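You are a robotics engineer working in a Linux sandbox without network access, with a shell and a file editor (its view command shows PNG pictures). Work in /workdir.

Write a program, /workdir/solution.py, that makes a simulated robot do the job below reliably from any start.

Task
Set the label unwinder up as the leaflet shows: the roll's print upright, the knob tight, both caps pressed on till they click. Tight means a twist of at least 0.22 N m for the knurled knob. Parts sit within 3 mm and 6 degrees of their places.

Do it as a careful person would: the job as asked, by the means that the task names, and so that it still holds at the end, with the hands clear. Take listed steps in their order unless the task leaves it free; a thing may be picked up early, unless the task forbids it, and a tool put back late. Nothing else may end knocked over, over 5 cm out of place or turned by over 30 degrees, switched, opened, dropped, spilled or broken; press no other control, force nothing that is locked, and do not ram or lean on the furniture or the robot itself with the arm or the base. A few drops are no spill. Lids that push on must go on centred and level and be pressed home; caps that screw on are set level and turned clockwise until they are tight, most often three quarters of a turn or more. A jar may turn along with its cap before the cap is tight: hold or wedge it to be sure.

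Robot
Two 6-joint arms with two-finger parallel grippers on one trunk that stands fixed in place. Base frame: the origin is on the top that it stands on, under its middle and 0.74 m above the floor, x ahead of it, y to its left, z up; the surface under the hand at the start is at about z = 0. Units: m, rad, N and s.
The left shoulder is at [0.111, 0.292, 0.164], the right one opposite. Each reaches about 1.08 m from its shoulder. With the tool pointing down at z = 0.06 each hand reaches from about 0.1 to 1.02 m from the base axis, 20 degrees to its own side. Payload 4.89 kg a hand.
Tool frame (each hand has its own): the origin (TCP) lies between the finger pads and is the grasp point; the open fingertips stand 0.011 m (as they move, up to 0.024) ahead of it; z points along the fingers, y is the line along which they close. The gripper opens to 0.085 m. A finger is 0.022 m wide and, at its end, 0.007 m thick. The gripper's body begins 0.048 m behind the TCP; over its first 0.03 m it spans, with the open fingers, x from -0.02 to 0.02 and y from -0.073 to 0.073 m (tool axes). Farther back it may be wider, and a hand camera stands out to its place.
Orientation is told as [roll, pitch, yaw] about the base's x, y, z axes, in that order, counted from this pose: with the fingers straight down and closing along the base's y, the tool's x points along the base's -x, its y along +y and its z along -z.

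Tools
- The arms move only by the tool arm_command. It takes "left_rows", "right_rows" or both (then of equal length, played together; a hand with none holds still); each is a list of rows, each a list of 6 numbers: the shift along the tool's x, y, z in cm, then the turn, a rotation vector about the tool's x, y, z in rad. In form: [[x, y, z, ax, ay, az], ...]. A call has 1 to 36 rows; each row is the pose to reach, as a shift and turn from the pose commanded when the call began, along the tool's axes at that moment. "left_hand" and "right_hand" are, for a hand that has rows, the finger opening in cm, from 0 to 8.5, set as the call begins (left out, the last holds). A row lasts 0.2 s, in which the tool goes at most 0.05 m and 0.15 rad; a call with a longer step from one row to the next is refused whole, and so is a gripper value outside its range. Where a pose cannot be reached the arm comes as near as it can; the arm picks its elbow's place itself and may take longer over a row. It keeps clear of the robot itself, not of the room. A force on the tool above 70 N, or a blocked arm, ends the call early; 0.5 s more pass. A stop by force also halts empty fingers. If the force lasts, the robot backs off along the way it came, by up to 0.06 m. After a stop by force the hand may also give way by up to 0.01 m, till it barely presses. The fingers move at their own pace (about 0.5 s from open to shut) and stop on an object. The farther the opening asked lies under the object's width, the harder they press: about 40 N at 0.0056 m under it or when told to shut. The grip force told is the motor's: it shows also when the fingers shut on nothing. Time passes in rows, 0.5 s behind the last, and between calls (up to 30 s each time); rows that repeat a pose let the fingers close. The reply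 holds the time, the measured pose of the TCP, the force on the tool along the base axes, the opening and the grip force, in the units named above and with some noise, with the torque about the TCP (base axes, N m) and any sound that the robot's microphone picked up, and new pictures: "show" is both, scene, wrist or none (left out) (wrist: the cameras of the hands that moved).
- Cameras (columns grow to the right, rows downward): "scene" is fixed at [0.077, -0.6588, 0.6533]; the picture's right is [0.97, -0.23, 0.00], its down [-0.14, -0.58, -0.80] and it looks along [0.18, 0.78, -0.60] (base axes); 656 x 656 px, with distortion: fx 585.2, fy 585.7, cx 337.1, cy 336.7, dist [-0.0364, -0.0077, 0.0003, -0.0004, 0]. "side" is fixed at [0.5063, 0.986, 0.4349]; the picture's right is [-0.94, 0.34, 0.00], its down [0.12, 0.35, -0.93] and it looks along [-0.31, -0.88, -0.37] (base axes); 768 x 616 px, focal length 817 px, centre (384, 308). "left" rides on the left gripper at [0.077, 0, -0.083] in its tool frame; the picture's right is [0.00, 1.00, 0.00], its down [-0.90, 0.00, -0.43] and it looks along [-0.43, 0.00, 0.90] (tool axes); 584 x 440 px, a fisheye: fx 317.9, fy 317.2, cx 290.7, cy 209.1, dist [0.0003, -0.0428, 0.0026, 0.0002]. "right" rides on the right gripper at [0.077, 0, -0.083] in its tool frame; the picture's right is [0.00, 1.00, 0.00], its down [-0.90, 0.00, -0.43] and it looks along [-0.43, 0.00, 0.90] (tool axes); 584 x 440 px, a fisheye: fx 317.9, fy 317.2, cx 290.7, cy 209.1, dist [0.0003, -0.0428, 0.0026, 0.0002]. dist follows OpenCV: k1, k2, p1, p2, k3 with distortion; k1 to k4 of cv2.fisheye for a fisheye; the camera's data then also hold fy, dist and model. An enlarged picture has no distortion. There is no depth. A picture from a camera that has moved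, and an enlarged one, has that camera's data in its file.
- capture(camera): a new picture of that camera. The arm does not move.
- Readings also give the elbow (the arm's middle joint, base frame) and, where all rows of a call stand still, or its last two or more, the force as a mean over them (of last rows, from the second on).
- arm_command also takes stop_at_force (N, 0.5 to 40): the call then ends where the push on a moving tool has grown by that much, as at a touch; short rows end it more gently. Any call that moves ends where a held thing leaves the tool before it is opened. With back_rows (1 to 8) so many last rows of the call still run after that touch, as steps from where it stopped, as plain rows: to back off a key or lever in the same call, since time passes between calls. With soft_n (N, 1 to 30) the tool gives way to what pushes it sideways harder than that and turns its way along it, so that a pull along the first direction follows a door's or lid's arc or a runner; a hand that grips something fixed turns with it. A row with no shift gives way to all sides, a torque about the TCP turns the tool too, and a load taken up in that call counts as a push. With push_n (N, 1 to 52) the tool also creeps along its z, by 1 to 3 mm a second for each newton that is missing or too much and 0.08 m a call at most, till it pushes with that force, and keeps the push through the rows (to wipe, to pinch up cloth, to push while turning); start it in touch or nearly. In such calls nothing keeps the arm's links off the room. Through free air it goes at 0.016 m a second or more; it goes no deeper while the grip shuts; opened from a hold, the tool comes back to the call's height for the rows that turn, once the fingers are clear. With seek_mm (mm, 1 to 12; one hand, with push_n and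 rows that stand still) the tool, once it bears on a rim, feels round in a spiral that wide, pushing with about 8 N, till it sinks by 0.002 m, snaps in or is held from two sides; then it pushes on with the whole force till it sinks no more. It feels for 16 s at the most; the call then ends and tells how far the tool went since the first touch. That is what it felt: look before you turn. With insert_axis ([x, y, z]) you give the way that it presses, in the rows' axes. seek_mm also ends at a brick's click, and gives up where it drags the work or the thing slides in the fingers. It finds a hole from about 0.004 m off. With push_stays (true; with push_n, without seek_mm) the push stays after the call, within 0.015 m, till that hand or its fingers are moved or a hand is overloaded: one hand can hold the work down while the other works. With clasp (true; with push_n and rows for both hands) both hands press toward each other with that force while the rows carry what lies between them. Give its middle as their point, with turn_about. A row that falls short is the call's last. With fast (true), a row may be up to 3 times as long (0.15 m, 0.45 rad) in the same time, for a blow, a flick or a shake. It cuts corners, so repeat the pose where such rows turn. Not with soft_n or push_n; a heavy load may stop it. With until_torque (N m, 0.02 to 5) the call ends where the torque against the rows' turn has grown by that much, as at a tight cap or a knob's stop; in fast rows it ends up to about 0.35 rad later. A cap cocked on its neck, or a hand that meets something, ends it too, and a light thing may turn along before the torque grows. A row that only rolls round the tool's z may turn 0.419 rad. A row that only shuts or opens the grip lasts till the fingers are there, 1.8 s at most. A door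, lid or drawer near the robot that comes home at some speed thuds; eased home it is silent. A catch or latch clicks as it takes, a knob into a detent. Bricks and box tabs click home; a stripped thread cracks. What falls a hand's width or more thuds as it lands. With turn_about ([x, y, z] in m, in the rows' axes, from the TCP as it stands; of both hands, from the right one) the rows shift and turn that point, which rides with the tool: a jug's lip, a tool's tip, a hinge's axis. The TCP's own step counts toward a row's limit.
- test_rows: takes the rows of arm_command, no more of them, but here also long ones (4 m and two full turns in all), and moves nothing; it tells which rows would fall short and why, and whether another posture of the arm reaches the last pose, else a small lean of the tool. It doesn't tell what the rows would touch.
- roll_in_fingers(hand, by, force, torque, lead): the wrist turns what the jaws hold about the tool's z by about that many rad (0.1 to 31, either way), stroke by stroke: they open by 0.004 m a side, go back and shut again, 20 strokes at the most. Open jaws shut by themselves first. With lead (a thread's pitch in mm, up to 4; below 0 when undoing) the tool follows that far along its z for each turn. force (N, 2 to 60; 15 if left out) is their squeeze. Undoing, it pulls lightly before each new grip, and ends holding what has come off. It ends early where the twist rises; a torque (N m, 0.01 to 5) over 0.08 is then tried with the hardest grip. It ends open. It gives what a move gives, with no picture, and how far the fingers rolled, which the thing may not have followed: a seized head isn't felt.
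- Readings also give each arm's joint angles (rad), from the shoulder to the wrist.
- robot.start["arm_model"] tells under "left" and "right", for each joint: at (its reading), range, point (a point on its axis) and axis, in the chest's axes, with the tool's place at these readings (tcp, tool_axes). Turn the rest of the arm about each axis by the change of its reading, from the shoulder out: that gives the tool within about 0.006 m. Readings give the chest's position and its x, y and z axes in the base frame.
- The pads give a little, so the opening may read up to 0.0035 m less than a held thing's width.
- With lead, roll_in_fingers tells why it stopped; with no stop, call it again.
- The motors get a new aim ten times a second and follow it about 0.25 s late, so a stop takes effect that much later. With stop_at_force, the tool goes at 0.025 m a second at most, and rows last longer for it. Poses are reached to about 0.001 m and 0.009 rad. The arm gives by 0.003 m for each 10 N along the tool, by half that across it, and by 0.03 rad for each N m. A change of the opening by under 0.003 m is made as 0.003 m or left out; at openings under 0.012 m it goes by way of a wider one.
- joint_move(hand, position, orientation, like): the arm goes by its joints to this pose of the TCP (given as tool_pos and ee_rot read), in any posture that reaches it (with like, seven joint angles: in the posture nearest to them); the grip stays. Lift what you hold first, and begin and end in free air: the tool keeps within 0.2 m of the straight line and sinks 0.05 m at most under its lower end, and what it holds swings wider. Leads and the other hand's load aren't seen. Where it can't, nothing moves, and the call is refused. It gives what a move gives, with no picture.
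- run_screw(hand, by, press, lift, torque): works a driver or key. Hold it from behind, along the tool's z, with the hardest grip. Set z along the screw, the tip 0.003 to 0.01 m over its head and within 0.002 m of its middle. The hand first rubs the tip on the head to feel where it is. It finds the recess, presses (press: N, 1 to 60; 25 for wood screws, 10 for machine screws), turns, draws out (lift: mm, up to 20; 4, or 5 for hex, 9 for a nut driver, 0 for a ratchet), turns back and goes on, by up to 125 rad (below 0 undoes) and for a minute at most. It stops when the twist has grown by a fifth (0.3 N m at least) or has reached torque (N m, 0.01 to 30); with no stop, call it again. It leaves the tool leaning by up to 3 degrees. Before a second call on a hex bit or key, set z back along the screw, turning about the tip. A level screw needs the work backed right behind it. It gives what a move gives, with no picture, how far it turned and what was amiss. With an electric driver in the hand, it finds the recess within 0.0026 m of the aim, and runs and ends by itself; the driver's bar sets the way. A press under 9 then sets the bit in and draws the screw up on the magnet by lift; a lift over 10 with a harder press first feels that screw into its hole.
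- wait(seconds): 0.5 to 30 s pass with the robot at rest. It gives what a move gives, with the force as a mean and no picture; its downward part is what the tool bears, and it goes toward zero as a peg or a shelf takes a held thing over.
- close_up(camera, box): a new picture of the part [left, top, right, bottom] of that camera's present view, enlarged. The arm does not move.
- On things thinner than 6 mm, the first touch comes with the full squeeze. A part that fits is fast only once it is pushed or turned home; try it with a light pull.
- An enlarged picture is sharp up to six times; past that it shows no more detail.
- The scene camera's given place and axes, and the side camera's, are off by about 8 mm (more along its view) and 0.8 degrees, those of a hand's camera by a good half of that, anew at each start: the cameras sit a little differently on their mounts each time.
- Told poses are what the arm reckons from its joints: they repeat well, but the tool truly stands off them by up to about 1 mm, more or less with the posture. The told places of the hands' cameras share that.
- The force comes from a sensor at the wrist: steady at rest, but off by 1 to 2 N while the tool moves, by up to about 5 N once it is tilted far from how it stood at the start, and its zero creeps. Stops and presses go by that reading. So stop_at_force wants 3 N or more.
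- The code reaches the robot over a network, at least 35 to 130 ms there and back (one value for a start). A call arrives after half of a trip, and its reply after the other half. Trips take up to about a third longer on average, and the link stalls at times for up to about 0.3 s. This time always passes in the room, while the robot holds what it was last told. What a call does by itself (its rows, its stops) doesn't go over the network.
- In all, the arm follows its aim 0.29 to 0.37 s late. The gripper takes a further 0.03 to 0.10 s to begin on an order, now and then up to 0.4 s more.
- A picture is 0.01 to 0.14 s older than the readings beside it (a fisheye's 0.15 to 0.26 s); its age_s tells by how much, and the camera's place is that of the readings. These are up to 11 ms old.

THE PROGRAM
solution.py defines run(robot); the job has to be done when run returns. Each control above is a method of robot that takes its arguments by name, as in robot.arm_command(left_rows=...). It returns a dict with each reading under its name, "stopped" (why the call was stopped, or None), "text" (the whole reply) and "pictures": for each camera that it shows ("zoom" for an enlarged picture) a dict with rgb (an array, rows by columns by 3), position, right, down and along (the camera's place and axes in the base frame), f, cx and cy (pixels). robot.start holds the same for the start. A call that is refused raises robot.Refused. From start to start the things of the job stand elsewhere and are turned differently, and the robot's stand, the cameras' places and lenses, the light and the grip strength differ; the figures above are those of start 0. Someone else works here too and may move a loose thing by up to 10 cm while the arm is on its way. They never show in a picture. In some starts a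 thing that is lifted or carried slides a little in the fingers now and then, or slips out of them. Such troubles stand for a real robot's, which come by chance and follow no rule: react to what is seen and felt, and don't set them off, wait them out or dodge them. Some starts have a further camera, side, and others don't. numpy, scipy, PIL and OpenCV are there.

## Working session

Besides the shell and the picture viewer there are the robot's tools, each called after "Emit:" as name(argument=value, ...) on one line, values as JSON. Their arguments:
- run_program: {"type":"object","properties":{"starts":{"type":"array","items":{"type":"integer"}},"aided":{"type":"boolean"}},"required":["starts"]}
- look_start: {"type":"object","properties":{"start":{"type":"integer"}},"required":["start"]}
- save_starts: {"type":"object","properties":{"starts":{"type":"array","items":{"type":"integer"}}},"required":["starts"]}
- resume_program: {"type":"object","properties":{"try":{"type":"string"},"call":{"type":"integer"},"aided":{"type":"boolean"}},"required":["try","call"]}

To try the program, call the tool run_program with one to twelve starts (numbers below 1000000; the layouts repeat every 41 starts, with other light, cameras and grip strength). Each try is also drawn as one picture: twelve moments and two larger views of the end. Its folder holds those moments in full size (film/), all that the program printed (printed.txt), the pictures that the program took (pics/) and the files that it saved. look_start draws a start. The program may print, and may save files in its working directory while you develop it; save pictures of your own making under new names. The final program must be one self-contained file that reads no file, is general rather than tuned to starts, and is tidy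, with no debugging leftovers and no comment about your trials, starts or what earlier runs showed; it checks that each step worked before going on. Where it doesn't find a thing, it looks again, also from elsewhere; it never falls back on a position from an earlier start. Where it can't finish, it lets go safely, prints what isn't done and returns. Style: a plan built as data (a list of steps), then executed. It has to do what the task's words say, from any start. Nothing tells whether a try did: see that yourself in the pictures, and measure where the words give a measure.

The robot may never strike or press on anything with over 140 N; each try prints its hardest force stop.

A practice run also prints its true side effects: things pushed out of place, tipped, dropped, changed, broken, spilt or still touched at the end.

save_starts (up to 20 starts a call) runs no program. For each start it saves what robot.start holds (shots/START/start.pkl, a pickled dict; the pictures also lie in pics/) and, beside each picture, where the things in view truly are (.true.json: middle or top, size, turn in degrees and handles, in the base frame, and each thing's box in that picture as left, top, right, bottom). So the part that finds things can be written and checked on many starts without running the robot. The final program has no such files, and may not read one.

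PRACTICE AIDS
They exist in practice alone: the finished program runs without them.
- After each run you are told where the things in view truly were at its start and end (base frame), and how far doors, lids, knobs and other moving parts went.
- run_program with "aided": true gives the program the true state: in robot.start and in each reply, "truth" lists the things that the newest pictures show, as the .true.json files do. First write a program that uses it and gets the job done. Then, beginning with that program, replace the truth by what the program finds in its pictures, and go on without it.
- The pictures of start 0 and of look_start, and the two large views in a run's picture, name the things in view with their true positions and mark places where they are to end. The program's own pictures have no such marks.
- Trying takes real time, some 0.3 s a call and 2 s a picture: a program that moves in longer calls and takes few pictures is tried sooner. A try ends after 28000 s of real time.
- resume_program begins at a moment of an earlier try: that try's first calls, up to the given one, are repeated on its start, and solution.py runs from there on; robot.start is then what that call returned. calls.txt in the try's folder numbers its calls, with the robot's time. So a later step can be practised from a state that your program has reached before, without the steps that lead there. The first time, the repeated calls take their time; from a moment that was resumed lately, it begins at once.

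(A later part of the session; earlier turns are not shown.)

```bash
cd /workdir/dev; ls; wc -l src/*.py; cat src/50_hand.py
```

```text
H.py
L.py
R.py
S.py
base0.py
build.sh
c1.py
cam.py
col.py
col2.py
drop_tail.py
e1.py
e2.py
e3.py
e4.py
e5.py
e6.py
e7.py
e8.py
ev.py
exp_drop.py
exp_fault.py
exp_grip.py
exp_jump.py
exp_near.py
exp_peel.py
exp_seat.py
fault_tail.py
fault_tail2.py
final.sh
fs.py
h1.py
holds.py
holds1.pkl
holds1.py
holds2.py
holds3.pkl
hub.png
jump_tail.py
lean1.py
lint.py
m1.py
near_tail.py
o.png
p1.py
peel.png
peel.py
peel2.py
peel3.py
peel4.py
peel_tail.py
rec.py
scenes.pkl
scenes.py
seat_tail.py
seats.py
sheet.png
sheet.py
sheet2.png
show.py
slides.py
slips.py
slot1.py
src
src_v17
src_v4
src_v5
src_v6
sub.py
sv.pkl
sv.py
sv2.py
t.py
t1.py
t10.py
t11.py
t12.py
t13.py
t14.py
t15.py
t2.py
t3.py
t4.py
t5.py
t6.py
t7.py
t8.py
t9.py
x1.py
x2.py
x3.py
x4.py
x5.py
x6.py
x7.py
   49 src/00_head.py
   55 src/10_view.py
  172 src/12_fit.py
  222 src/14_things.py
  154 src/16_find.py
  121 src/20_kin.py
  294 src/30_arm.py
  197 src/40_scene.py
  413 src/50_hand.py
  111 src/60_steps.py
   60 src/90_run.py
 1848 total
# ---------------------------------------------------------------- handling parts

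HOVER = 0.085               # how high the hand stands over a part while it looks at it
SQUEEZE = 0.008             # how much narrower than a part they are told to shut
MOST_LEAN = (-0.7, 0.87)    # from the one to the other, a held part turns by a right angle
LEANS = (0.0, 0.15, -0.15, 0.3, -0.3, 0.5, -0.5, *MOST_LEAN)
# Ways in which a part may slip in the fingers: across them, toward their tips, and swinging about their tips.
SLIDES = list(itertools.product(np.arange(-0.009, 0.01, 0.003), np.arange(0, 0.026, 0.0025), [0]))
SWINGS = list(itertools.product((-0.005, 0, 0.005), np.arange(0, 0.031, 0.005), np.arange(-1.4, 1.5, 0.2)))


@dataclass
class Hold:
    """How a part sits in the fingers: its foot in the hand's axes, and its tilt against the hand's lean."""
    part: Part
    foot: np.ndarray
    tilt: float
    origin: np.ndarray          # the placing that it was taken from
    sight: "Hold" = None        # the same as the hand's camera makes it out
    met: float = 0.0            # the share of its edges that the camera made out at first

    @classmethod
    def of(cls, part, place, pose):
        return cls(part, (place[:3] - pose[:3]) @ hand_axes(pose) * [1, 0, 1], wrap(place[4] - pose[4]), place)

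    def place_at(self, pose):
        return np.array([*(pose[:3] + hand_axes(pose) @ self.foot), 0, wrap(pose[4] + self.tilt), pose[3]])

    def pose_for(self, arm, place):
        """The pose that brings the part to that placing."""
        pose = arm.pose_at(place[:3], place[5], wrap(place[4] - self.tilt))
        return shifted(pose, -hand_axes(pose) @ self.foot)

    def rests(self):
        """The tilts at which the hand can leave the part on the table, with the tilts that it then settles to."""
        kind = self.part.kind
        for rest in sorted({way * tilt for tilt in kind.rests for way in (1, -1)}, key=abs):
            tilt = np.clip(wrap(rest - self.tilt), *MOST_LEAN) + self.tilt
            if abs(wrap(tilt - rest)) < (1.0 if kind.flanged else 0.25):
                yield tilt, rest

    def slipped(self, across, down, swing):
        tips = (0.003 - fingertip(self.part.kind.width)) * UP
        foot = Rotation.from_rotvec([0, swing, 0]).apply(self.foot + [across, 0, -down] - tips) + tips
        return replace(self, foot=foot, tilt=self.tilt + swing)

    def sighted(self, view, pose, slips=((0, 0, 0),)):
        """How the view shows the part to sit, after about one of these slips, and the share of edges met."""
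        kind = self.part.kind
        starts = [self.slipped(*slip).place_at(pose) for slip in slips]
        shift, tilt = 0.001, 0.002 if kind is PEEL_PLATE else 0.01      # seen edge-on, a tilt hardly shows
        if slips is SWINGS:
            shift, tilt = 0.002, 0.1
        place, met = best_fit(kind.shape, view, starts, [shift, shift, shift, 0.03, tilt, 0.03], 2 * shift)
        return Hold.of(self.part, place, pose), met

    @property
    def balls(self):
        return np.array([[*placed(self.place_at(np.zeros(5)), ball[:3]) * [-1, 1, -1], ball[3]]
                         for ball in self.part.kind.balls])


@dataclass
class Step:
    """A step of the leaflet: a part goes onto its seat, from its foot at the mouth's height down to home."""
    part: Part
    seat: tuple
    mouth: float
    home: float
    fasten: object
    lean: float                 # how far the hand may lean for it

    def place(self, arm):
        length, thickness = self.part.kind.span
        return placing(*placed(arm.plate, [*self.seat, self.home]), arm.plate[5] + np.pi / 2 * (length > thickness))


def finger_depth(slope):
    """How far the corners of a fingertip at that slope lie under the middle of its grip."""
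    return 0.008 * np.cos(slope) + 0.011 * abs(np.sin(slope))


def grip_pose(arm, kind, place, lean):
    """The pose that takes the part at that placing, with the fingers clear of its foot and of the table."""
    askew = wrap(place[4] - lean)
    rise = kind.tips + finger_depth(askew)
    point = placed(place, (rise if abs(askew) < 0.55 else min(rise, 0.7 * kind.height)) * UP)
    thickness = np.ptp(kind.heights(place))
    point[2] = max(point[2], kind.lowest(place) + min(0.002, thickness - 0.0025) + finger_depth(lean))
    return backed_off(arm.pose_at(point, place[5], lean), fingertip(kind.width) - 0.008)


def hovering(pose, share=1.0):
    """The pose drawn back along its fingers till it is clear of the parts."""
    return backed_off(pose, share * HOVER / np.cos(pose[4]))


def roominess(arm, poses, kind, ignore=()):
    """How much room each gripping pose has round its way in, less a little for a turned wrist."""
    ways = np.array([hovering(backed_off(pose, kind.leeway), share) for pose in poses for share in (0, 0.5, 1)])
    gaps = arm.clearance(ways, kind.width + kind.slack, ignore=ignore, alone=True).reshape(-1, 3).min(1)
    return np.minimum(gaps, 0.03) - 0.001 * np.abs(ways[::3, 3] - arm.easy_yaw(poses[0]))


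def holds(arm):
    return arm.read("grasp_force") > 8 and arm.opening > 0.0015


def draw_back(arm, opening):
    """Opens the fingers and brings them up over the parts."""
    arm.grip(opening)
    back = backed_off(arm.pose, 0.04)
    arm.move(back, shifted(back, max(0.01, 0.15 - back[2]) * UP))


def measure(view, kind, place, reach):
    """Where the view shows the part on its support; None if it isn't within about reach (m) of that placing."""
    if kind is PEEL_PLATE:
        shifts = np.outer(np.linspace(-2, 2, 7), [reach, 0, 0])
    else:
        shifts = [[0, 0, 0], *reach * heading(np.arange(4) * np.pi / 2)]
    turn = 0 if kind.round and abs(np.sin(place[4])) < 0.5 else 20 * reach
    starts = [place + [*turn_z(place[5]) @ shift, 0, 0, 0] for shift in shifts]
    seen, met = best_fit(kind.shape, view, starts, [reach, reach, 0.001, 0, 0, turn], reach)
    print("   measure", seen[[0,1,5]], round(met,2))  #DBG
    if met < 0.3 or kind is ROLL and print_reversed([view], seen):
        return None
    return np.r_[seen[:2], place[2], seen[3:]]


def reach_round(arm, kind, pose):
    """Brings the open fingers to their gripping pose; tells whether they got there.

    Fingertips come forward as they shut, so round a flat part they first feel for what it lies on.
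    """
    if kind is FLAT_PEEL_PLATE:
        arm.probe(backed_off(pose, -0.006), 4)
        arm.move(backed_off(arm.pose, fingertip(kind.width) - fingertip(arm.opening) + 0.001))
        print("   reach", ((arm.pose - pose)[:3] * 1000).round(1))  #DBG
    elif arm.probe(pose, 5):
        return False
    return norm(arm.pose[:3] - pose[:3]) < kind.leeway + 0.003


def seize(arm, part, place):
    """Shuts the fingers on the part at that placing, and notes how it sits in them."""
    kind = part.kind
    arm.grip(kind.width - SQUEEZE)
    print("   closed", arm.opening, arm.read("grasp_force"))  #DBG
    if not holds(arm) or abs(arm.opening - kind.width) > 0.004:
        raise Trouble(f"the {part.name} did not come into the fingers")
    place = Hold.of(part, place, arm.pose).place_at(arm.pose)
    view = arm.look(kind.shape, place, 0.012)
    gripped = measure(view, kind, place, 0.002)
    hold = arm.hold = Hold.of(part, place if gripped is None else gripped, arm.pose)
    hold.sight, hold.met = hold.sighted(view, arm.pose)


def draw_out(arm):
    """Slides a held flat part out from under whatever stands out over it."""
    shifts = np.arange(-4, 5) * 0.004
    moves = np.array(list(itertools.product(shifts, shifts, [0], np.arange(-3, 4) * 0.15, [0])))
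    gaps = arm.clearance(shifted(arm.pose, 0.012 * UP) + moves, arm.opening, arm.load)
    move = moves[np.argmax(np.minimum(gaps, 0.001) - norm(moves * [0.1, 0.1, 0, 0.003, 0]))]
    print("   draw out", move, gaps[len(gaps) // 2].round(4), gaps.max().round(4))  #DBG
    if move.any():
        arm.probe(shifted(arm.pose, 0.001 * UP) + move, 8)


class Fitter:
    """Fetches parts and brings them to their seats."""

    def __init__(self, scene):
        self.scene, self.rig = scene, scene.rig
        self.tried = []         # the gripping poses tried since a part last came into the fingers

    def staleness(self, poses):
        """How often each gripping pose, or one like it, has been tried already."""
        apart = np.array(poses)[:, None] - np.reshape(self.tried, (-1, 5))
        return np.sum((norm(apart[..., :3]) < 0.012) & (np.abs(apart[..., 3]) < 0.6) & (np.abs(apart[..., 4]) < 0.1), 1)

    def seat_pose(self, arm, hold, step):
        """The roomiest pose that holds the part at home on its seat: its room and itself."""
        poses = [hold.pose_for(arm, place) for place in hold.part.kind.retold(step.place(arm))]
        rooms = roominess(arm, poses, hold.part.kind, [step.seat])
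        return rooms.max(), poses[rooms.argmax()]

    def stages(self, arm, hold, step):
        """How often the part, so held, has to be put down before a hand brings it to its seat."""
        if abs(hold.tilt) < step.lean and self.seat_pose(arm, hold, step)[0] > 0.003:
            return 0
        return min((1 + round(abs(rest) / (np.pi / 2)) for _, rest in hold.rests()), default=np.inf)

    def grasps(self, step, place, leans=LEANS, room=0.003, under=None):
        """Ways to take the part from that placing, the best first: (stages, arm, placing with the hand's yaw, pose)."""
        part, options = step.part, []
        told = part.kind.retold(place)
        for arm, lean, way in itertools.product(self.scene.arms, leans, (True, False)):
            askews = wrap(np.array([place[4] for place in told]) - lean)
            places = list(itertools.compress(told, ((askews > 0) == way) & (np.abs(askews) < part.kind.most_askew)))
            if not places:
                continue
            poses = [grip_pose(arm, part.kind, place, lean) for place in places]
            rooms = roominess(arm, poses, part.kind, [part.name, under])
            costs = 2 * np.abs(np.array(places)[:, 3]) + 0.12 * self.staleness(poses) - rooms
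            best = np.argmin(costs + (rooms < -0.003))
            if rooms[best] >= -0.003:
                stages = self.stages(arm, Hold.of(part, places[best], poses[best]), step) + (rooms[best] < room)
                cost = costs[best] + 0.2 * stages + 0.08 * abs(lean) + 0.012 * arm.resting
                options.append((cost, stages, arm, places[best], poses[best]))
        return [grasp for cost, *grasp in sorted(options, key=lambda option: option[0]) if cost < np.inf]

    def hover(self, step, place, under=None):
        """Brings an open hand over the part; gives the arm, the placing with the hand's yaw and the gripping pose."""
        for _, arm, place, pose in self.grasps(step, place, under=under):
            arm.grip(step.part.kind.width + step.part.kind.slack)
            with contextlib.suppress(NoWay):
                arm.go(hovering(pose), onward=[pose])
                self.tried.append(pose)
                print(step.part.name, arm.name, pose, place[3:])  #DBG
                return arm, place, pose
        raise Trouble(f"no hand gets at the {step.part.name}")

    def close_in(self, arm, kind, place, lean):
        """Puts the hovering fingers round a part; gives its placing as seen from there, or None."""
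        place = measure(arm.look(kind.shape, place, 0.008), kind, place, 0.004)
        if place is None:
            return None
        pose = grip_pose(arm, kind, place, lean)
        arm.move(hovering(pose))
        if reach_round(arm, kind, pose):
            place = measure(arm.look(kind.shape, place, 0.006), kind, place, 0.002)
            if place is not None:
                return place
        arm.move(hovering(pose))
        return None

    def straddle(self, step):
        """Puts open fingers round the part, wherever it is by now; gives the arm and the part's placing."""
        part = step.part
        for _ in range(5):
            if part.place is None:
                self.scene.locate(part)
            expected = part.place
            arm, place, pose = self.hover(step, expected)
            if part.disturbed or part in self.scene.update([arm.snap()]):
                if norm(part.place[:2] - expected[:2]) > 0.012:
                    continue
                place = self.close_in(arm, part.kind, part.kind.retold_like(part.place, place), pose[4])
                if place is not None:
                    return arm, place
            self.scene.put(part, None)
        raise Trouble(f"the fingers do not get round the {part.name}")

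    def pick(self, step):
        """Takes the part and lifts it; gives the arm that holds it."""
        arm, place = self.straddle(step)
        seize(arm, step.part, place)
        step.part.loose = False
        self.scene.put(step.part, None)
        self.tried.clear()
        if step.part.kind is FLAT_PEEL_PLATE:
            draw_out(arm)
        arm.move(shifted(arm.pose, 0.012 * UP), hovering(arm.pose))
        return arm

    def check_hold(self, arm):
        """Makes sure that the part is in the fingers and notes how it sits there by now; tells whether that shows."""
        hold, kind = arm.hold, arm.hold.part.kind
        if not holds(arm):
            raise Trouble(f"the {hold.part.name} is no longer in the fingers")
        view = arm.look(kind.shape, hold.place_at(arm.pose), 0.012)
        sight, met = hold.sight.sighted(view, arm.pose)
        for slips, share in ((SLIDES, 0.75), (SWINGS, 0.5)):
            if met < share * hold.met:
                slid, met_if_slid = hold.sight.sighted(view, arm.pose, slips)
                if met_if_slid > met + 0.1:
                    sight, met = slid, met_if_slid
        moved = apparent_shift(kind.shape, view, hold.sight.place_at(arm.pose), sight.place_at(arm.pose))
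        print("   hold", ((sight.foot - hold.sight.foot) * 1000).round(1), round((sight.tilt - hold.sight.tilt) * 57, 1), round(moved * 1000, 1), np.round([hold.met, met], 2), "SLID" if moved > 0.001 and met > 0.6 * hold.met else "")  #DBG
        if moved > 0.001 and met > 0.6 * hold.met:
            hold.foot = hold.foot + sight.foot - hold.sight.foot
            hold.tilt, hold.sight = wrap(hold.tilt + sight.tilt - hold.sight.tilt), sight
        return met > 0.45 * hold.met

    def free_spots(self, kind, near):
        """Points of bare table with room for such a part, the nearest first."""
        spots = np.array([[x, self.scene.plate[1] + y, 0] for x in np.arange(0.12, 0.5, 0.03)
                          for y in np.arange(-0.3, 0.301, 0.03)])
        balls = np.insert(spots + 0.005 * UP, 3, max(kind.radius, kind.height / 2), axis=1)[:, None]
        spots = spots[self.rig.room.gap(balls) > 0.025]
        return spots[np.argsort(norm(spots - near))]

    def resting_places(self, arm, step, stages):
        """Placings in which the hand can leave its part, so that it then takes fewer stages than these."""
        hold, kind = arm.hold, step.part.kind
        for (tilt, rest), spot in itertools.product(hold.rests(), self.free_spots(kind, arm.pose[:3])):
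            places = [kind.resting(spot, tilt, yaw) for yaw in YAWS]
            rooms = roominess(arm, [hold.pose_for(arm, place) for place in places], kind)
            roomiest, lying = np.argsort(-rooms), abs(np.sin(rest)) > 0.5
            for index in roomiest[:12:3] if lying else roomiest[:1]:
                if rooms[index] > 0.008:
                    onward = self.grasps(step, kind.resting(spot, rest, YAWS[index]), (0.0, *MOST_LEAN), 0.012)
                    if onward and onward[0][0] < stages:
                        yield places[index]
        if not kind.rests:
            yield hold.origin

    def set_down(self, arm, step, stages):
        """Leaves the held part on the table, at a place from which it takes fewer stages to its seat."""
        hold, part = arm.hold, step.part
        for place in itertools.islice(self.resting_places(arm, step, stages), 12):
            try:
                arm.go(hovering(hold.pose_for(arm, place)), onward=[hold.pose_for(arm, place)])
            except NoWay:
                continue
            self.scene.update([arm.snap()])
            ball = np.array([[[*part.kind.middle(place)[:2], 0.005, part.kind.radius]]])
            if part.kind.rests and self.rig.room.gap(ball)[0] < 0.015:
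                continue
            sure = self.check_hold(arm)
            pose = hold.pose_for(arm, place)
            pose[2] = max(pose[2], (fingertip(part.kind.width) - 0.008) * np.cos(pose[4]) + finger_depth(pose[4]))
            if not arm.probe(shifted(pose, 0.02 * UP), 5):
                arm.probe(shifted(pose, -0.005 * UP), 5)
            print("   set down", place, (arm.pose - pose)[2])  #DBG
            if sure and arm.pose[2] - pose[2] > 0.006:
                self.rig.room.add("unknown", place, [(0, 0, 0.02, 0.05)])
                raise Trouble(f"something is in the way under the {part.name}")
            self.let_go(arm)
            part.loose = True
            self.scene.put(part, None if part.disturbed else place)
            return
        raise Trouble(f"there is no room to put the {part.name} down")

    def fetch(self, step):
        """Gets the part into a hand that can bring it to its seat; gives that arm."""
        for _ in range(6):
            arm = next((arm for arm in self.scene.arms if arm.hold), None) or self.pick(step)
            stages = self.stages(arm, arm.hold, step)
            if stages == 0:
                return arm
            self.set_down(arm, step, stages)
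        raise Trouble(f"no hand brings the {step.part.name} to its seat")

    def present(self, arm, step):
        """Carries the held part to just over its seat's mouth."""
        hold = arm.hold
        _, home = self.seat_pose(arm, hold, step)
        arm.go(shifted(home, (max(step.mouth + 0.02, TRAVEL_FLOOR + 0.005) - step.home) * UP), onward=[home])
        if not self.check_hold(arm) or abs(hold.tilt) > step.lean + 0.05:
            raise Trouble(f"the {step.part.name} has turned in the fingers")
        arm.move(hold.pose_for(arm, placing(*placed(arm.plate, [*step.seat, step.mouth + 0.008]), home[3])))

    def let_go(self, arm):
        """Opens the fingers and draws them clear."""
        part = arm.hold.part
        part.last_at = part.kind.middle(arm.hold.place_at(arm.pose))[:2]
        arm.hold = None
        draw_back(arm, part.kind.width + 0.014)

    def seen_at_seat(self, arm, step):
        """The part's placing on its seat as that arm's camera shows it, or None."""
        kind, home = step.part.kind, step.place(arm)
        shape, sways = kind.shape, [(0, 0)]
        if step.seat == SLOT:       # it hides the foot, and its play lets the top sway to either side
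            shape = replace(shape, sunk=SLOT_TOP - step.home)
            sways = np.outer([0, -0.05, 0.05], np.greater(kind.span, min(kind.span)))
        starts = [home + [0, 0, rise, *sway, 0] for sway in sways for rise in np.arange(0, 0.01, 0.003)]
        view = arm.look(shape, starts[1], 0.012)
        fits = [best_fit(shape, view, [start], [0.001, 0.001, 0.003, 0.02, 0.02, 0], 0.002) for start in starts]
        place, met = max(fits, key=lambda entry: entry[1] - 25 * abs(entry[0][2] - step.home))
        print("   at seat", ((place - home) * 1000).round(1), round(met, 2))  #DBG
        there = met > 0.3 and shows_colour(view, np.median(arm.tones, axis=0), kind.standing, place)
        return place if there and norm(place[:2] - home[:2]) < kind.sight_error else None

    def confirm(self, arm, step):
        """Checks by sight that the part sits at home, and notes it there."""
        place = self.seen_at_seat(arm, step)
        if place is None or abs(place[2] - step.home) > step.part.kind.sight_error:
            raise Trouble(f"the {step.part.name} does not show at its seat")
        self.rig.room.add(step.seat, step.place(arm), step.part.kind.body)

    def withdraw(self):
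        """Brings the hands up and clear; gives the arm that still holds a part, if one does."""
        for arm in self.scene.arms:
            if arm.hold and holds(arm):
                lowest = arm.hold.part.kind.lowest(arm.hold.place_at(arm.pose))
                arm.move(shifted(arm.pose, max(SPINDLE_TOP + 0.02 - lowest, 0) * UP))
                return arm
            with contextlib.suppress(Trouble):
                if arm.hold:
                    self.let_go(arm)
                elif arm.pose[2] < 0.14:
                    draw_back(arm, arm.opening + 0.014)
        return None

    def recover(self, step):
        """Makes a fresh start possible after a mishap; gives an arm over the part's seat if the part is there."""
        part, arm = step.part, self.withdraw()
        part.disturbed = True
        if arm:
            if part.kind.rests:
                self.set_down(arm, step, max(self.stages(arm, arm.hold, step), 1))
            return None
        home = step.place(self.scene.arms[0])
        if not part.loose and norm(part.last_at - home[:2]) < 0.06:
            arm, _, _ = self.hover(step, home, step.seat)
            if self.seen_at_seat(arm, step) is not None:
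                return arm
        part.loose = True
        self.scene.put(part, None)
        return None
```

```bash
cd /workdir/dev; cat src/00_head.py src/14_things.py
```

```text
"""Sets the label unwinder up as its leaflet shows.

The hand cameras find the base plate, the leaflet and the loose parts.  Each
hand's camera is calibrated on the base plate.  PLAN then lists the leaflet's
steps; each is done by the arm that has the most room, and is checked by touch,
sound and sight before the next begins.
"""
import contextlib
import itertools
from dataclasses import dataclass, field, replace

import cv2
import numpy as np
from scipy.ndimage import gaussian_filter1d, maximum_filter
from scipy.spatial.transform import Rotation

UP = np.array([0.0, 0.0, 1.0])


class Trouble(Exception):
    """A step did not work out; the message says what was seen or felt."""


class NoWay(Trouble):
    """An arm cannot get to a pose, and has not moved."""


def wrap(angle):
    return (angle + np.pi) % (2 * np.pi) - np.pi


def norm(v):
    return np.linalg.norm(v, axis=-1)


def unit(v):
    return v / (norm(v)[..., None] + 1e-12)


def heading(angle):
    """Level unit vectors at these angles from the base's x."""
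    angle = np.asarray(angle, float)
    return np.stack([np.cos(angle), np.sin(angle), np.zeros_like(angle)], -1)


def turn_z(angle):
    return Rotation.from_rotvec(angle * UP).as_matrix()


# ---------------------------------------------------------------- the things

# The base plate's frame: x runs from the spindle's end to the slot's end.
SPINDLE, WHITE_PIN, BLUE_PIN, SLOT = (-0.065, 0.0), (0.06, -0.035), (0.03, 0.04), (0.112, 0.0)
PLATE_SPAN = np.array([0.135, 0.07])
PLATE_TOP, COLLAR_TOP, SLOT_TOP, PIN_TOP, SPINDLE_TOP = 0.01, 0.016, 0.026, 0.074, 0.094
PLATE = Shape(
    rings=[(*SPINDLE, 0.0138, COLLAR_TOP, 40), (*SPINDLE, 0.003, SPINDLE_TOP, 16),
           *[(*pin, 0.0078, COLLAR_TOP, 24) for pin in (WHITE_PIN, BLUE_PIN)],
           *[(*pin, 0.0019, PIN_TOP, 10) for pin in (WHITE_PIN, BLUE_PIN)]],
    rods=[(*SPINDLE, 0.006, COLLAR_TOP, 0.082), *[(*pin, 0.004, COLLAR_TOP, 0.065) for pin in (WHITE_PIN, BLUE_PIN)]],
    boxes=[(0, 0.1348, 0.0698, 0, PLATE_TOP - 0.0005), (SLOT[0], 0.0092, 0.0371, PLATE_TOP, SLOT_TOP)])

LEAFLET_WIDTH, LEAFLET_HEIGHT, LEAFLET_LEAN = 0.42, 0.265, 0.49


def on_leaflet(left, up):
    return np.array([up * np.sin(LEAFLET_LEAN), left, up * np.cos(LEAFLET_LEAN)])


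# The leaflet is known by its sheet's edges and its dark plan view with the red knob in it.
LEAFLET_KNOB = on_leaflet(-0.068, 0.048)
LEAFLET = Shape(lines=[(on_leaflet(*start), on_leaflet(*end), count) for start, end, count in [
    ((-0.167, 0.0125), (-0.0335, 0.0125), 20), ((-0.167, 0.0813), (-0.0335, 0.0813), 20),
    ((-0.167, 0.0125), (-0.167, 0.0813), 14), ((-0.0335, 0.0125), (-0.0335, 0.0813), 14),
    ((-0.21, 0), (0.21, 0), 20), ((-0.21, 0), (-0.21, 0.12), 6), ((0.21, 0), (0.21, 0.12), 6)]])


@dataclass
class Pattern:
    """How a thing looks from above: its rims and coloured patches, all at one height."""
    level: float
    rims: np.ndarray
    patches: list           # colours and the points where they lie
    turns: float = 0.0      # the range of yaws in which it looks different
    coarse: int = 1         # how many times coarser than usual the search for it may be


@dataclass(eq=False)
class Kind:
    """A kind of part: how it looks, how big it is and where the fingers take it. They close along its y."""
    shape: Shape
    span: tuple             # half its size along x and y
    height: float
    width: float            # between the fingers
    tips: float             # the fingertips' height over its foot
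    standing: Pattern
    lying: list             # how it may look when it has fallen
    rests: tuple = (0.0,)   # the tilts at which it stays put on the table
    reversible: bool = False
    foot: float = 0.0       # how high over the table it stands while loose
    fallen: "Kind" = None   # the same part as it is taken when it has fallen over
    most_askew: float = np.pi       # how far the fingers may slope against its axis
    sight_error: float = 0.003      # how far off its seat it may seem while it sits there
    slack: float = 0.02             # how much wider than it the fingers open
    leeway: float = 0.0             # how far short of their gripping pose its support may hold the fingers up

    @property
    def radius(self):
        return max(self.span)

    @property
    def round(self):
        return self.span[0] == self.span[1]

    @property
    def flanged(self):
        return self.round and self.radius > self.width

    @property
    def waist(self):
        """The height of the middle of its bulk."""
        return 0.0015 if self.flanged else self.height / 2

    @property
    def balls(self):
        """Balls [x, y, z, radius] that fill it out if it is round, and else line its rim."""
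        if not self.round:
            return [(*point, 0.001) for point in self.shape.edges(np.ones(3))[:, :3]]
        spread = heading(np.arange(8) * np.pi / 4)[:, :2] * (self.radius - 0.008)
        return [(x, y, z, 0.008) for x, y in spread for z in (0.008, self.height - 0.008)]

    @property
    def body(self):
        """Upright cylinders [x, y, radius, top] that enclose it."""
        if self.round:
            return [(0, 0, self.width / 2, self.height), (0, 0, self.radius, 0.003)]
        return [(*share * np.array(self.span), 0.005, self.height) for share in np.linspace(-0.9, 0.9, 8)]

    def middle(self, place):
        return placed(place, self.waist * UP)

    def heights(self, place):
        """The heights of the points of its hull."""
        if self.round:
            hull = np.vstack([radius * heading(YAWS) + z * UP for _, _, radius, top in self.body for z in (0, top)])
        else:
            hull = list(itertools.product(*np.outer(self.span, [-1, 1]), (0, self.height)))
        return placed(place, hull)[:, 2]

    def lowest(self, place):
        return self.heights(place).min()

    def resting(self, point, tilt, yaw):
        """Its placing with that tilt and yaw, lowest at the point's height and with its middle over it."""
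        place = np.array([0, 0, 0, 0, tilt, yaw])
        return np.r_[point - [*self.middle(place)[:2], self.lowest(place)], place[3:]]

    def turned(self, place, turn):
        """The placing turned about the part's middle, by a rotation in its own axes."""
        axes = placing_axes(place) @ turn
        yaw, slant, tilt = Rotation.from_matrix(axes).as_euler("ZXY")
        return np.r_[self.middle(place) - self.waist * axes[:, 2], slant, tilt, yaw]

    def retold(self, place):
        """The placings that look the same as this one and in which level jaws can take the part."""
        rises = placing_axes(place)[2]
        if self.round:
            turns = [turn_z(np.arctan2(rises[1], rises[0]) + yaw) for yaw in YAWS]
        else:
            normal = np.eye(3)[np.argmin(self.span)]
            turns = [Rotation.from_rotvec(quarter * np.pi / 2 * normal).as_matrix() @ turn_z(yaw)
                     for quarter in range(4) for yaw in (0, np.pi)]
        if self.reversible:
            turns += [turn @ UPSIDE_DOWN for turn in turns]
        places = [self.turned(place, turn) for turn in turns if abs(rises @ turn[:, 1]) < 0.2]
        least = min((abs(place[4]) for place in places), default=0)
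        return [place for place in places if abs(place[4]) < least + 1]

    def retold_like(self, place, model):
        """Of the placings that look the same as this one, that which is turned most like the model."""
        return max(self.retold(place), key=lambda place: np.sum(placing_axes(place) * placing_axes(model)))

    def settled(self, place, level):
        """The placing made exact if the part plainly rests on a level support at that height."""
        axes = placing_axes(place)
        for tilt in self.rests:
            off = abs(np.arccos(axes[2, 2]) - tilt) if self.round else norm(axes[2, 1:])
            if off < 0.07 and abs(self.lowest(place) - level) < 0.003:
                return self.resting(np.r_[self.middle(place)[:2], level], tilt, np.arctan2(axes[1, 2], axes[0, 2]))
        return place


def rings_at(*radii):
    return np.vstack([ring(radius, 0, 32) for radius in radii])


def rectangle(length, width, middle=0.0):
    corners = np.array([[-1, -1, 0], [1, -1, 0], [1, 1, 0], [-1, 1, 0]]) * [length / 2, width / 2, 0] + [middle, 0, 0]
    return np.vstack([line(start, end, int(norm(end - start) / 0.002) + 1)
                      for start, end in zip(corners, np.roll(corners, -1, 0))])


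def on_its_side(length, width, colour):
    return [Pattern(width / 2, rectangle(length, width), [(colour, rectangle(0.6 * length, 0.6 * width))], np.pi)]


def leaning_flange(colour):
    rims = [rings_at(0.05) * np.tile([share, 1, 1], 2) for share in np.arange(0.25, 0.9, 0.125)]
    return [Pattern(np.sqrt(0.05 ** 2 - rim[:, 0].max() ** 2), rim, [(colour, 0.7 * rim)], np.pi, 2) for rim in rims]


def peel_edge(yaw):
    along, across = heading(yaw), 0.0017 * heading(yaw + np.pi / 2)
    rims = np.vstack([line(side - 0.03 * along, side + 0.03 * along, 24) for side in (-across, across)])
    return Pattern(0.06, rims, [("orange", line(-0.028 * along, 0.028 * along, 24))], np.pi)


def turned_part(rings, mouths, rods):
    return Shape([(0, 0, radius, z, 40) for radius, z in rings], mouths, [(0, 0, *entry) for entry in rods])


def both_ends(mouths, height):
    return [entry for radius, depth in mouths for entry in ((radius, depth, -1), (radius, height - depth, 1))]


def roller(colour):
    shape = turned_part([(0.013, 0.0007), (0.013, 0.0493)], both_ends([(0.0058, 0), (0.00455, 0.0012)], 0.05),
                        [(0.013, 0.002, 0.048)])
    top = Pattern(0.049, rings_at(0.013, 0.0048), [(colour, rings_at(0.009)), ("hole", rings_at(0.0015))])
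    return Kind(shape, (0.013, 0.013), 0.05, 0.026, 0.02, top, on_its_side(0.05, 0.026, colour), ANY_WAY[:2], True)


YAWS = np.arange(24) * np.pi / 12
UPSIDE_DOWN = np.diag([-1, 1, -1])
ANY_WAY = (0.0, np.pi / 2, np.pi)

HUB = Kind(turned_part([(0.05, 0.0027), (0.0105, 0.05)], [(0.0066, 0.0496, 1), (0.0066, 0, -1), (0.05, 0.0002, -1)],
                       [(0.0125, 0.003, 0.048), (0.05, 0.0004, 0.0026)]),
           (0.05, 0.05), 0.05, 0.025, 0.022, Pattern(0.003, rings_at(0.05), [("orange", rings_at(0.03, 0.043))]),
           leaning_flange("orange"), most_askew=1.65)
COVER = Kind(turned_part([(0.05, 0.0027), (0.0157, 0.0175)], [(0.0066, 0.0175, 1)], [(0.016, 0.003, 0.017)]),
             (0.05, 0.05), 0.018, 0.032, 0.0055, Pattern(0.003, rings_at(0.05), [("black", rings_at(0.03, 0.043))]),
             leaning_flange("black"), most_askew=0.55)
ROLL = Kind(turned_part([(0.029, 0), (0.029, 0.046)], both_ends([(0.015, 0), (0.013, 0.0004)], 0.046),
                        [(0.029, 0.001, 0.045)]),
            (0.029, 0.029), 0.046, 0.058, 0.02,
            Pattern(0.046, rings_at(0.029, 0.0145),
                    [("white", rings_at(0.019, 0.025)), ("hole", rings_at(0.005, 0.01))]),
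            [Pattern(0.029, rectangle(0.046, 0.058), [("leaf", rectangle(0.004, 0.04, -0.018))], 2 * np.pi)], ANY_WAY)
KNOB = Kind(turned_part([(0.0164, 0.017), (0.0164, 0.0053), (0.0095, 0)],
                        both_ends([(0.0052, 0), (0.0042, 0.001)], 0.017),
                        [(0.016, 0.0058, 0.015), (0.0095, 0.0015, 0.0058)]),
            (0.0165, 0.0165), 0.017, 0.033, 0.003, Pattern(0.017, rings_at(0.0165), [("red", rings_at(0.009, 0.013))]),
            on_its_side(0.012, 0.033, "red"), ANY_WAY, sight_error=0.004)
CAP = Kind(turned_part([(0.008, 0.016), (0.01, 0.014), (0.01, 0.0002)], [(0.005, 0, -1)], [(0.01, 0.001, 0.0135)]),
           (0.01, 0.01), 0.016, 0.02, 0.003, Pattern(0.014, rings_at(0.01), [("green", rings_at(0.003, 0.007))]),
           on_its_side(0.016, 0.02, "green"), ANY_WAY)
WHITE_ROLLER, BLUE_ROLLER = roller("white"), roller("blue")

# The peel plate is taken by its faces from its stand, and by its edges when it lies flat.
PEEL_CORNERS = [(-0.028, 0), (0.028, 0), (0.03, 0.002), (0.03, 0.058), (0.028, 0.06), (-0.028, 0.06),
                (-0.03, 0.058), (-0.03, 0.002)]
PEEL_FACE = Pattern(0.003, rectangle(0.06, 0.06), [("orange", rectangle(0.035, 0.035))], np.pi / 2)
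FLAT_PEEL_PLATE = Kind(Shape(sheets=[(0.0015, PEEL_CORNERS, np.pi / 2)]), (0.0015, 0.03), 0.06, 0.06, 0.03,
                       peel_edge(np.pi / 2), [PEEL_FACE], rests=(np.pi / 2,), sight_error=0.006, slack=0.008,
                       leeway=0.006)
PEEL_PLATE = Kind(Shape(sheets=[(0.0015, PEEL_CORNERS, 0)]), (0.03, 0.0015), 0.06, 0.003, 0.032,
                  peel_edge(0), [PEEL_FACE], rests=(), foot=0.006, fallen=FLAT_PEEL_PLATE, sight_error=0.006)
STAND = [(x, y, 0.012, 0.009) for x in np.linspace(-0.026, 0.026, 5) for y in (-0.01, 0.01)]
```

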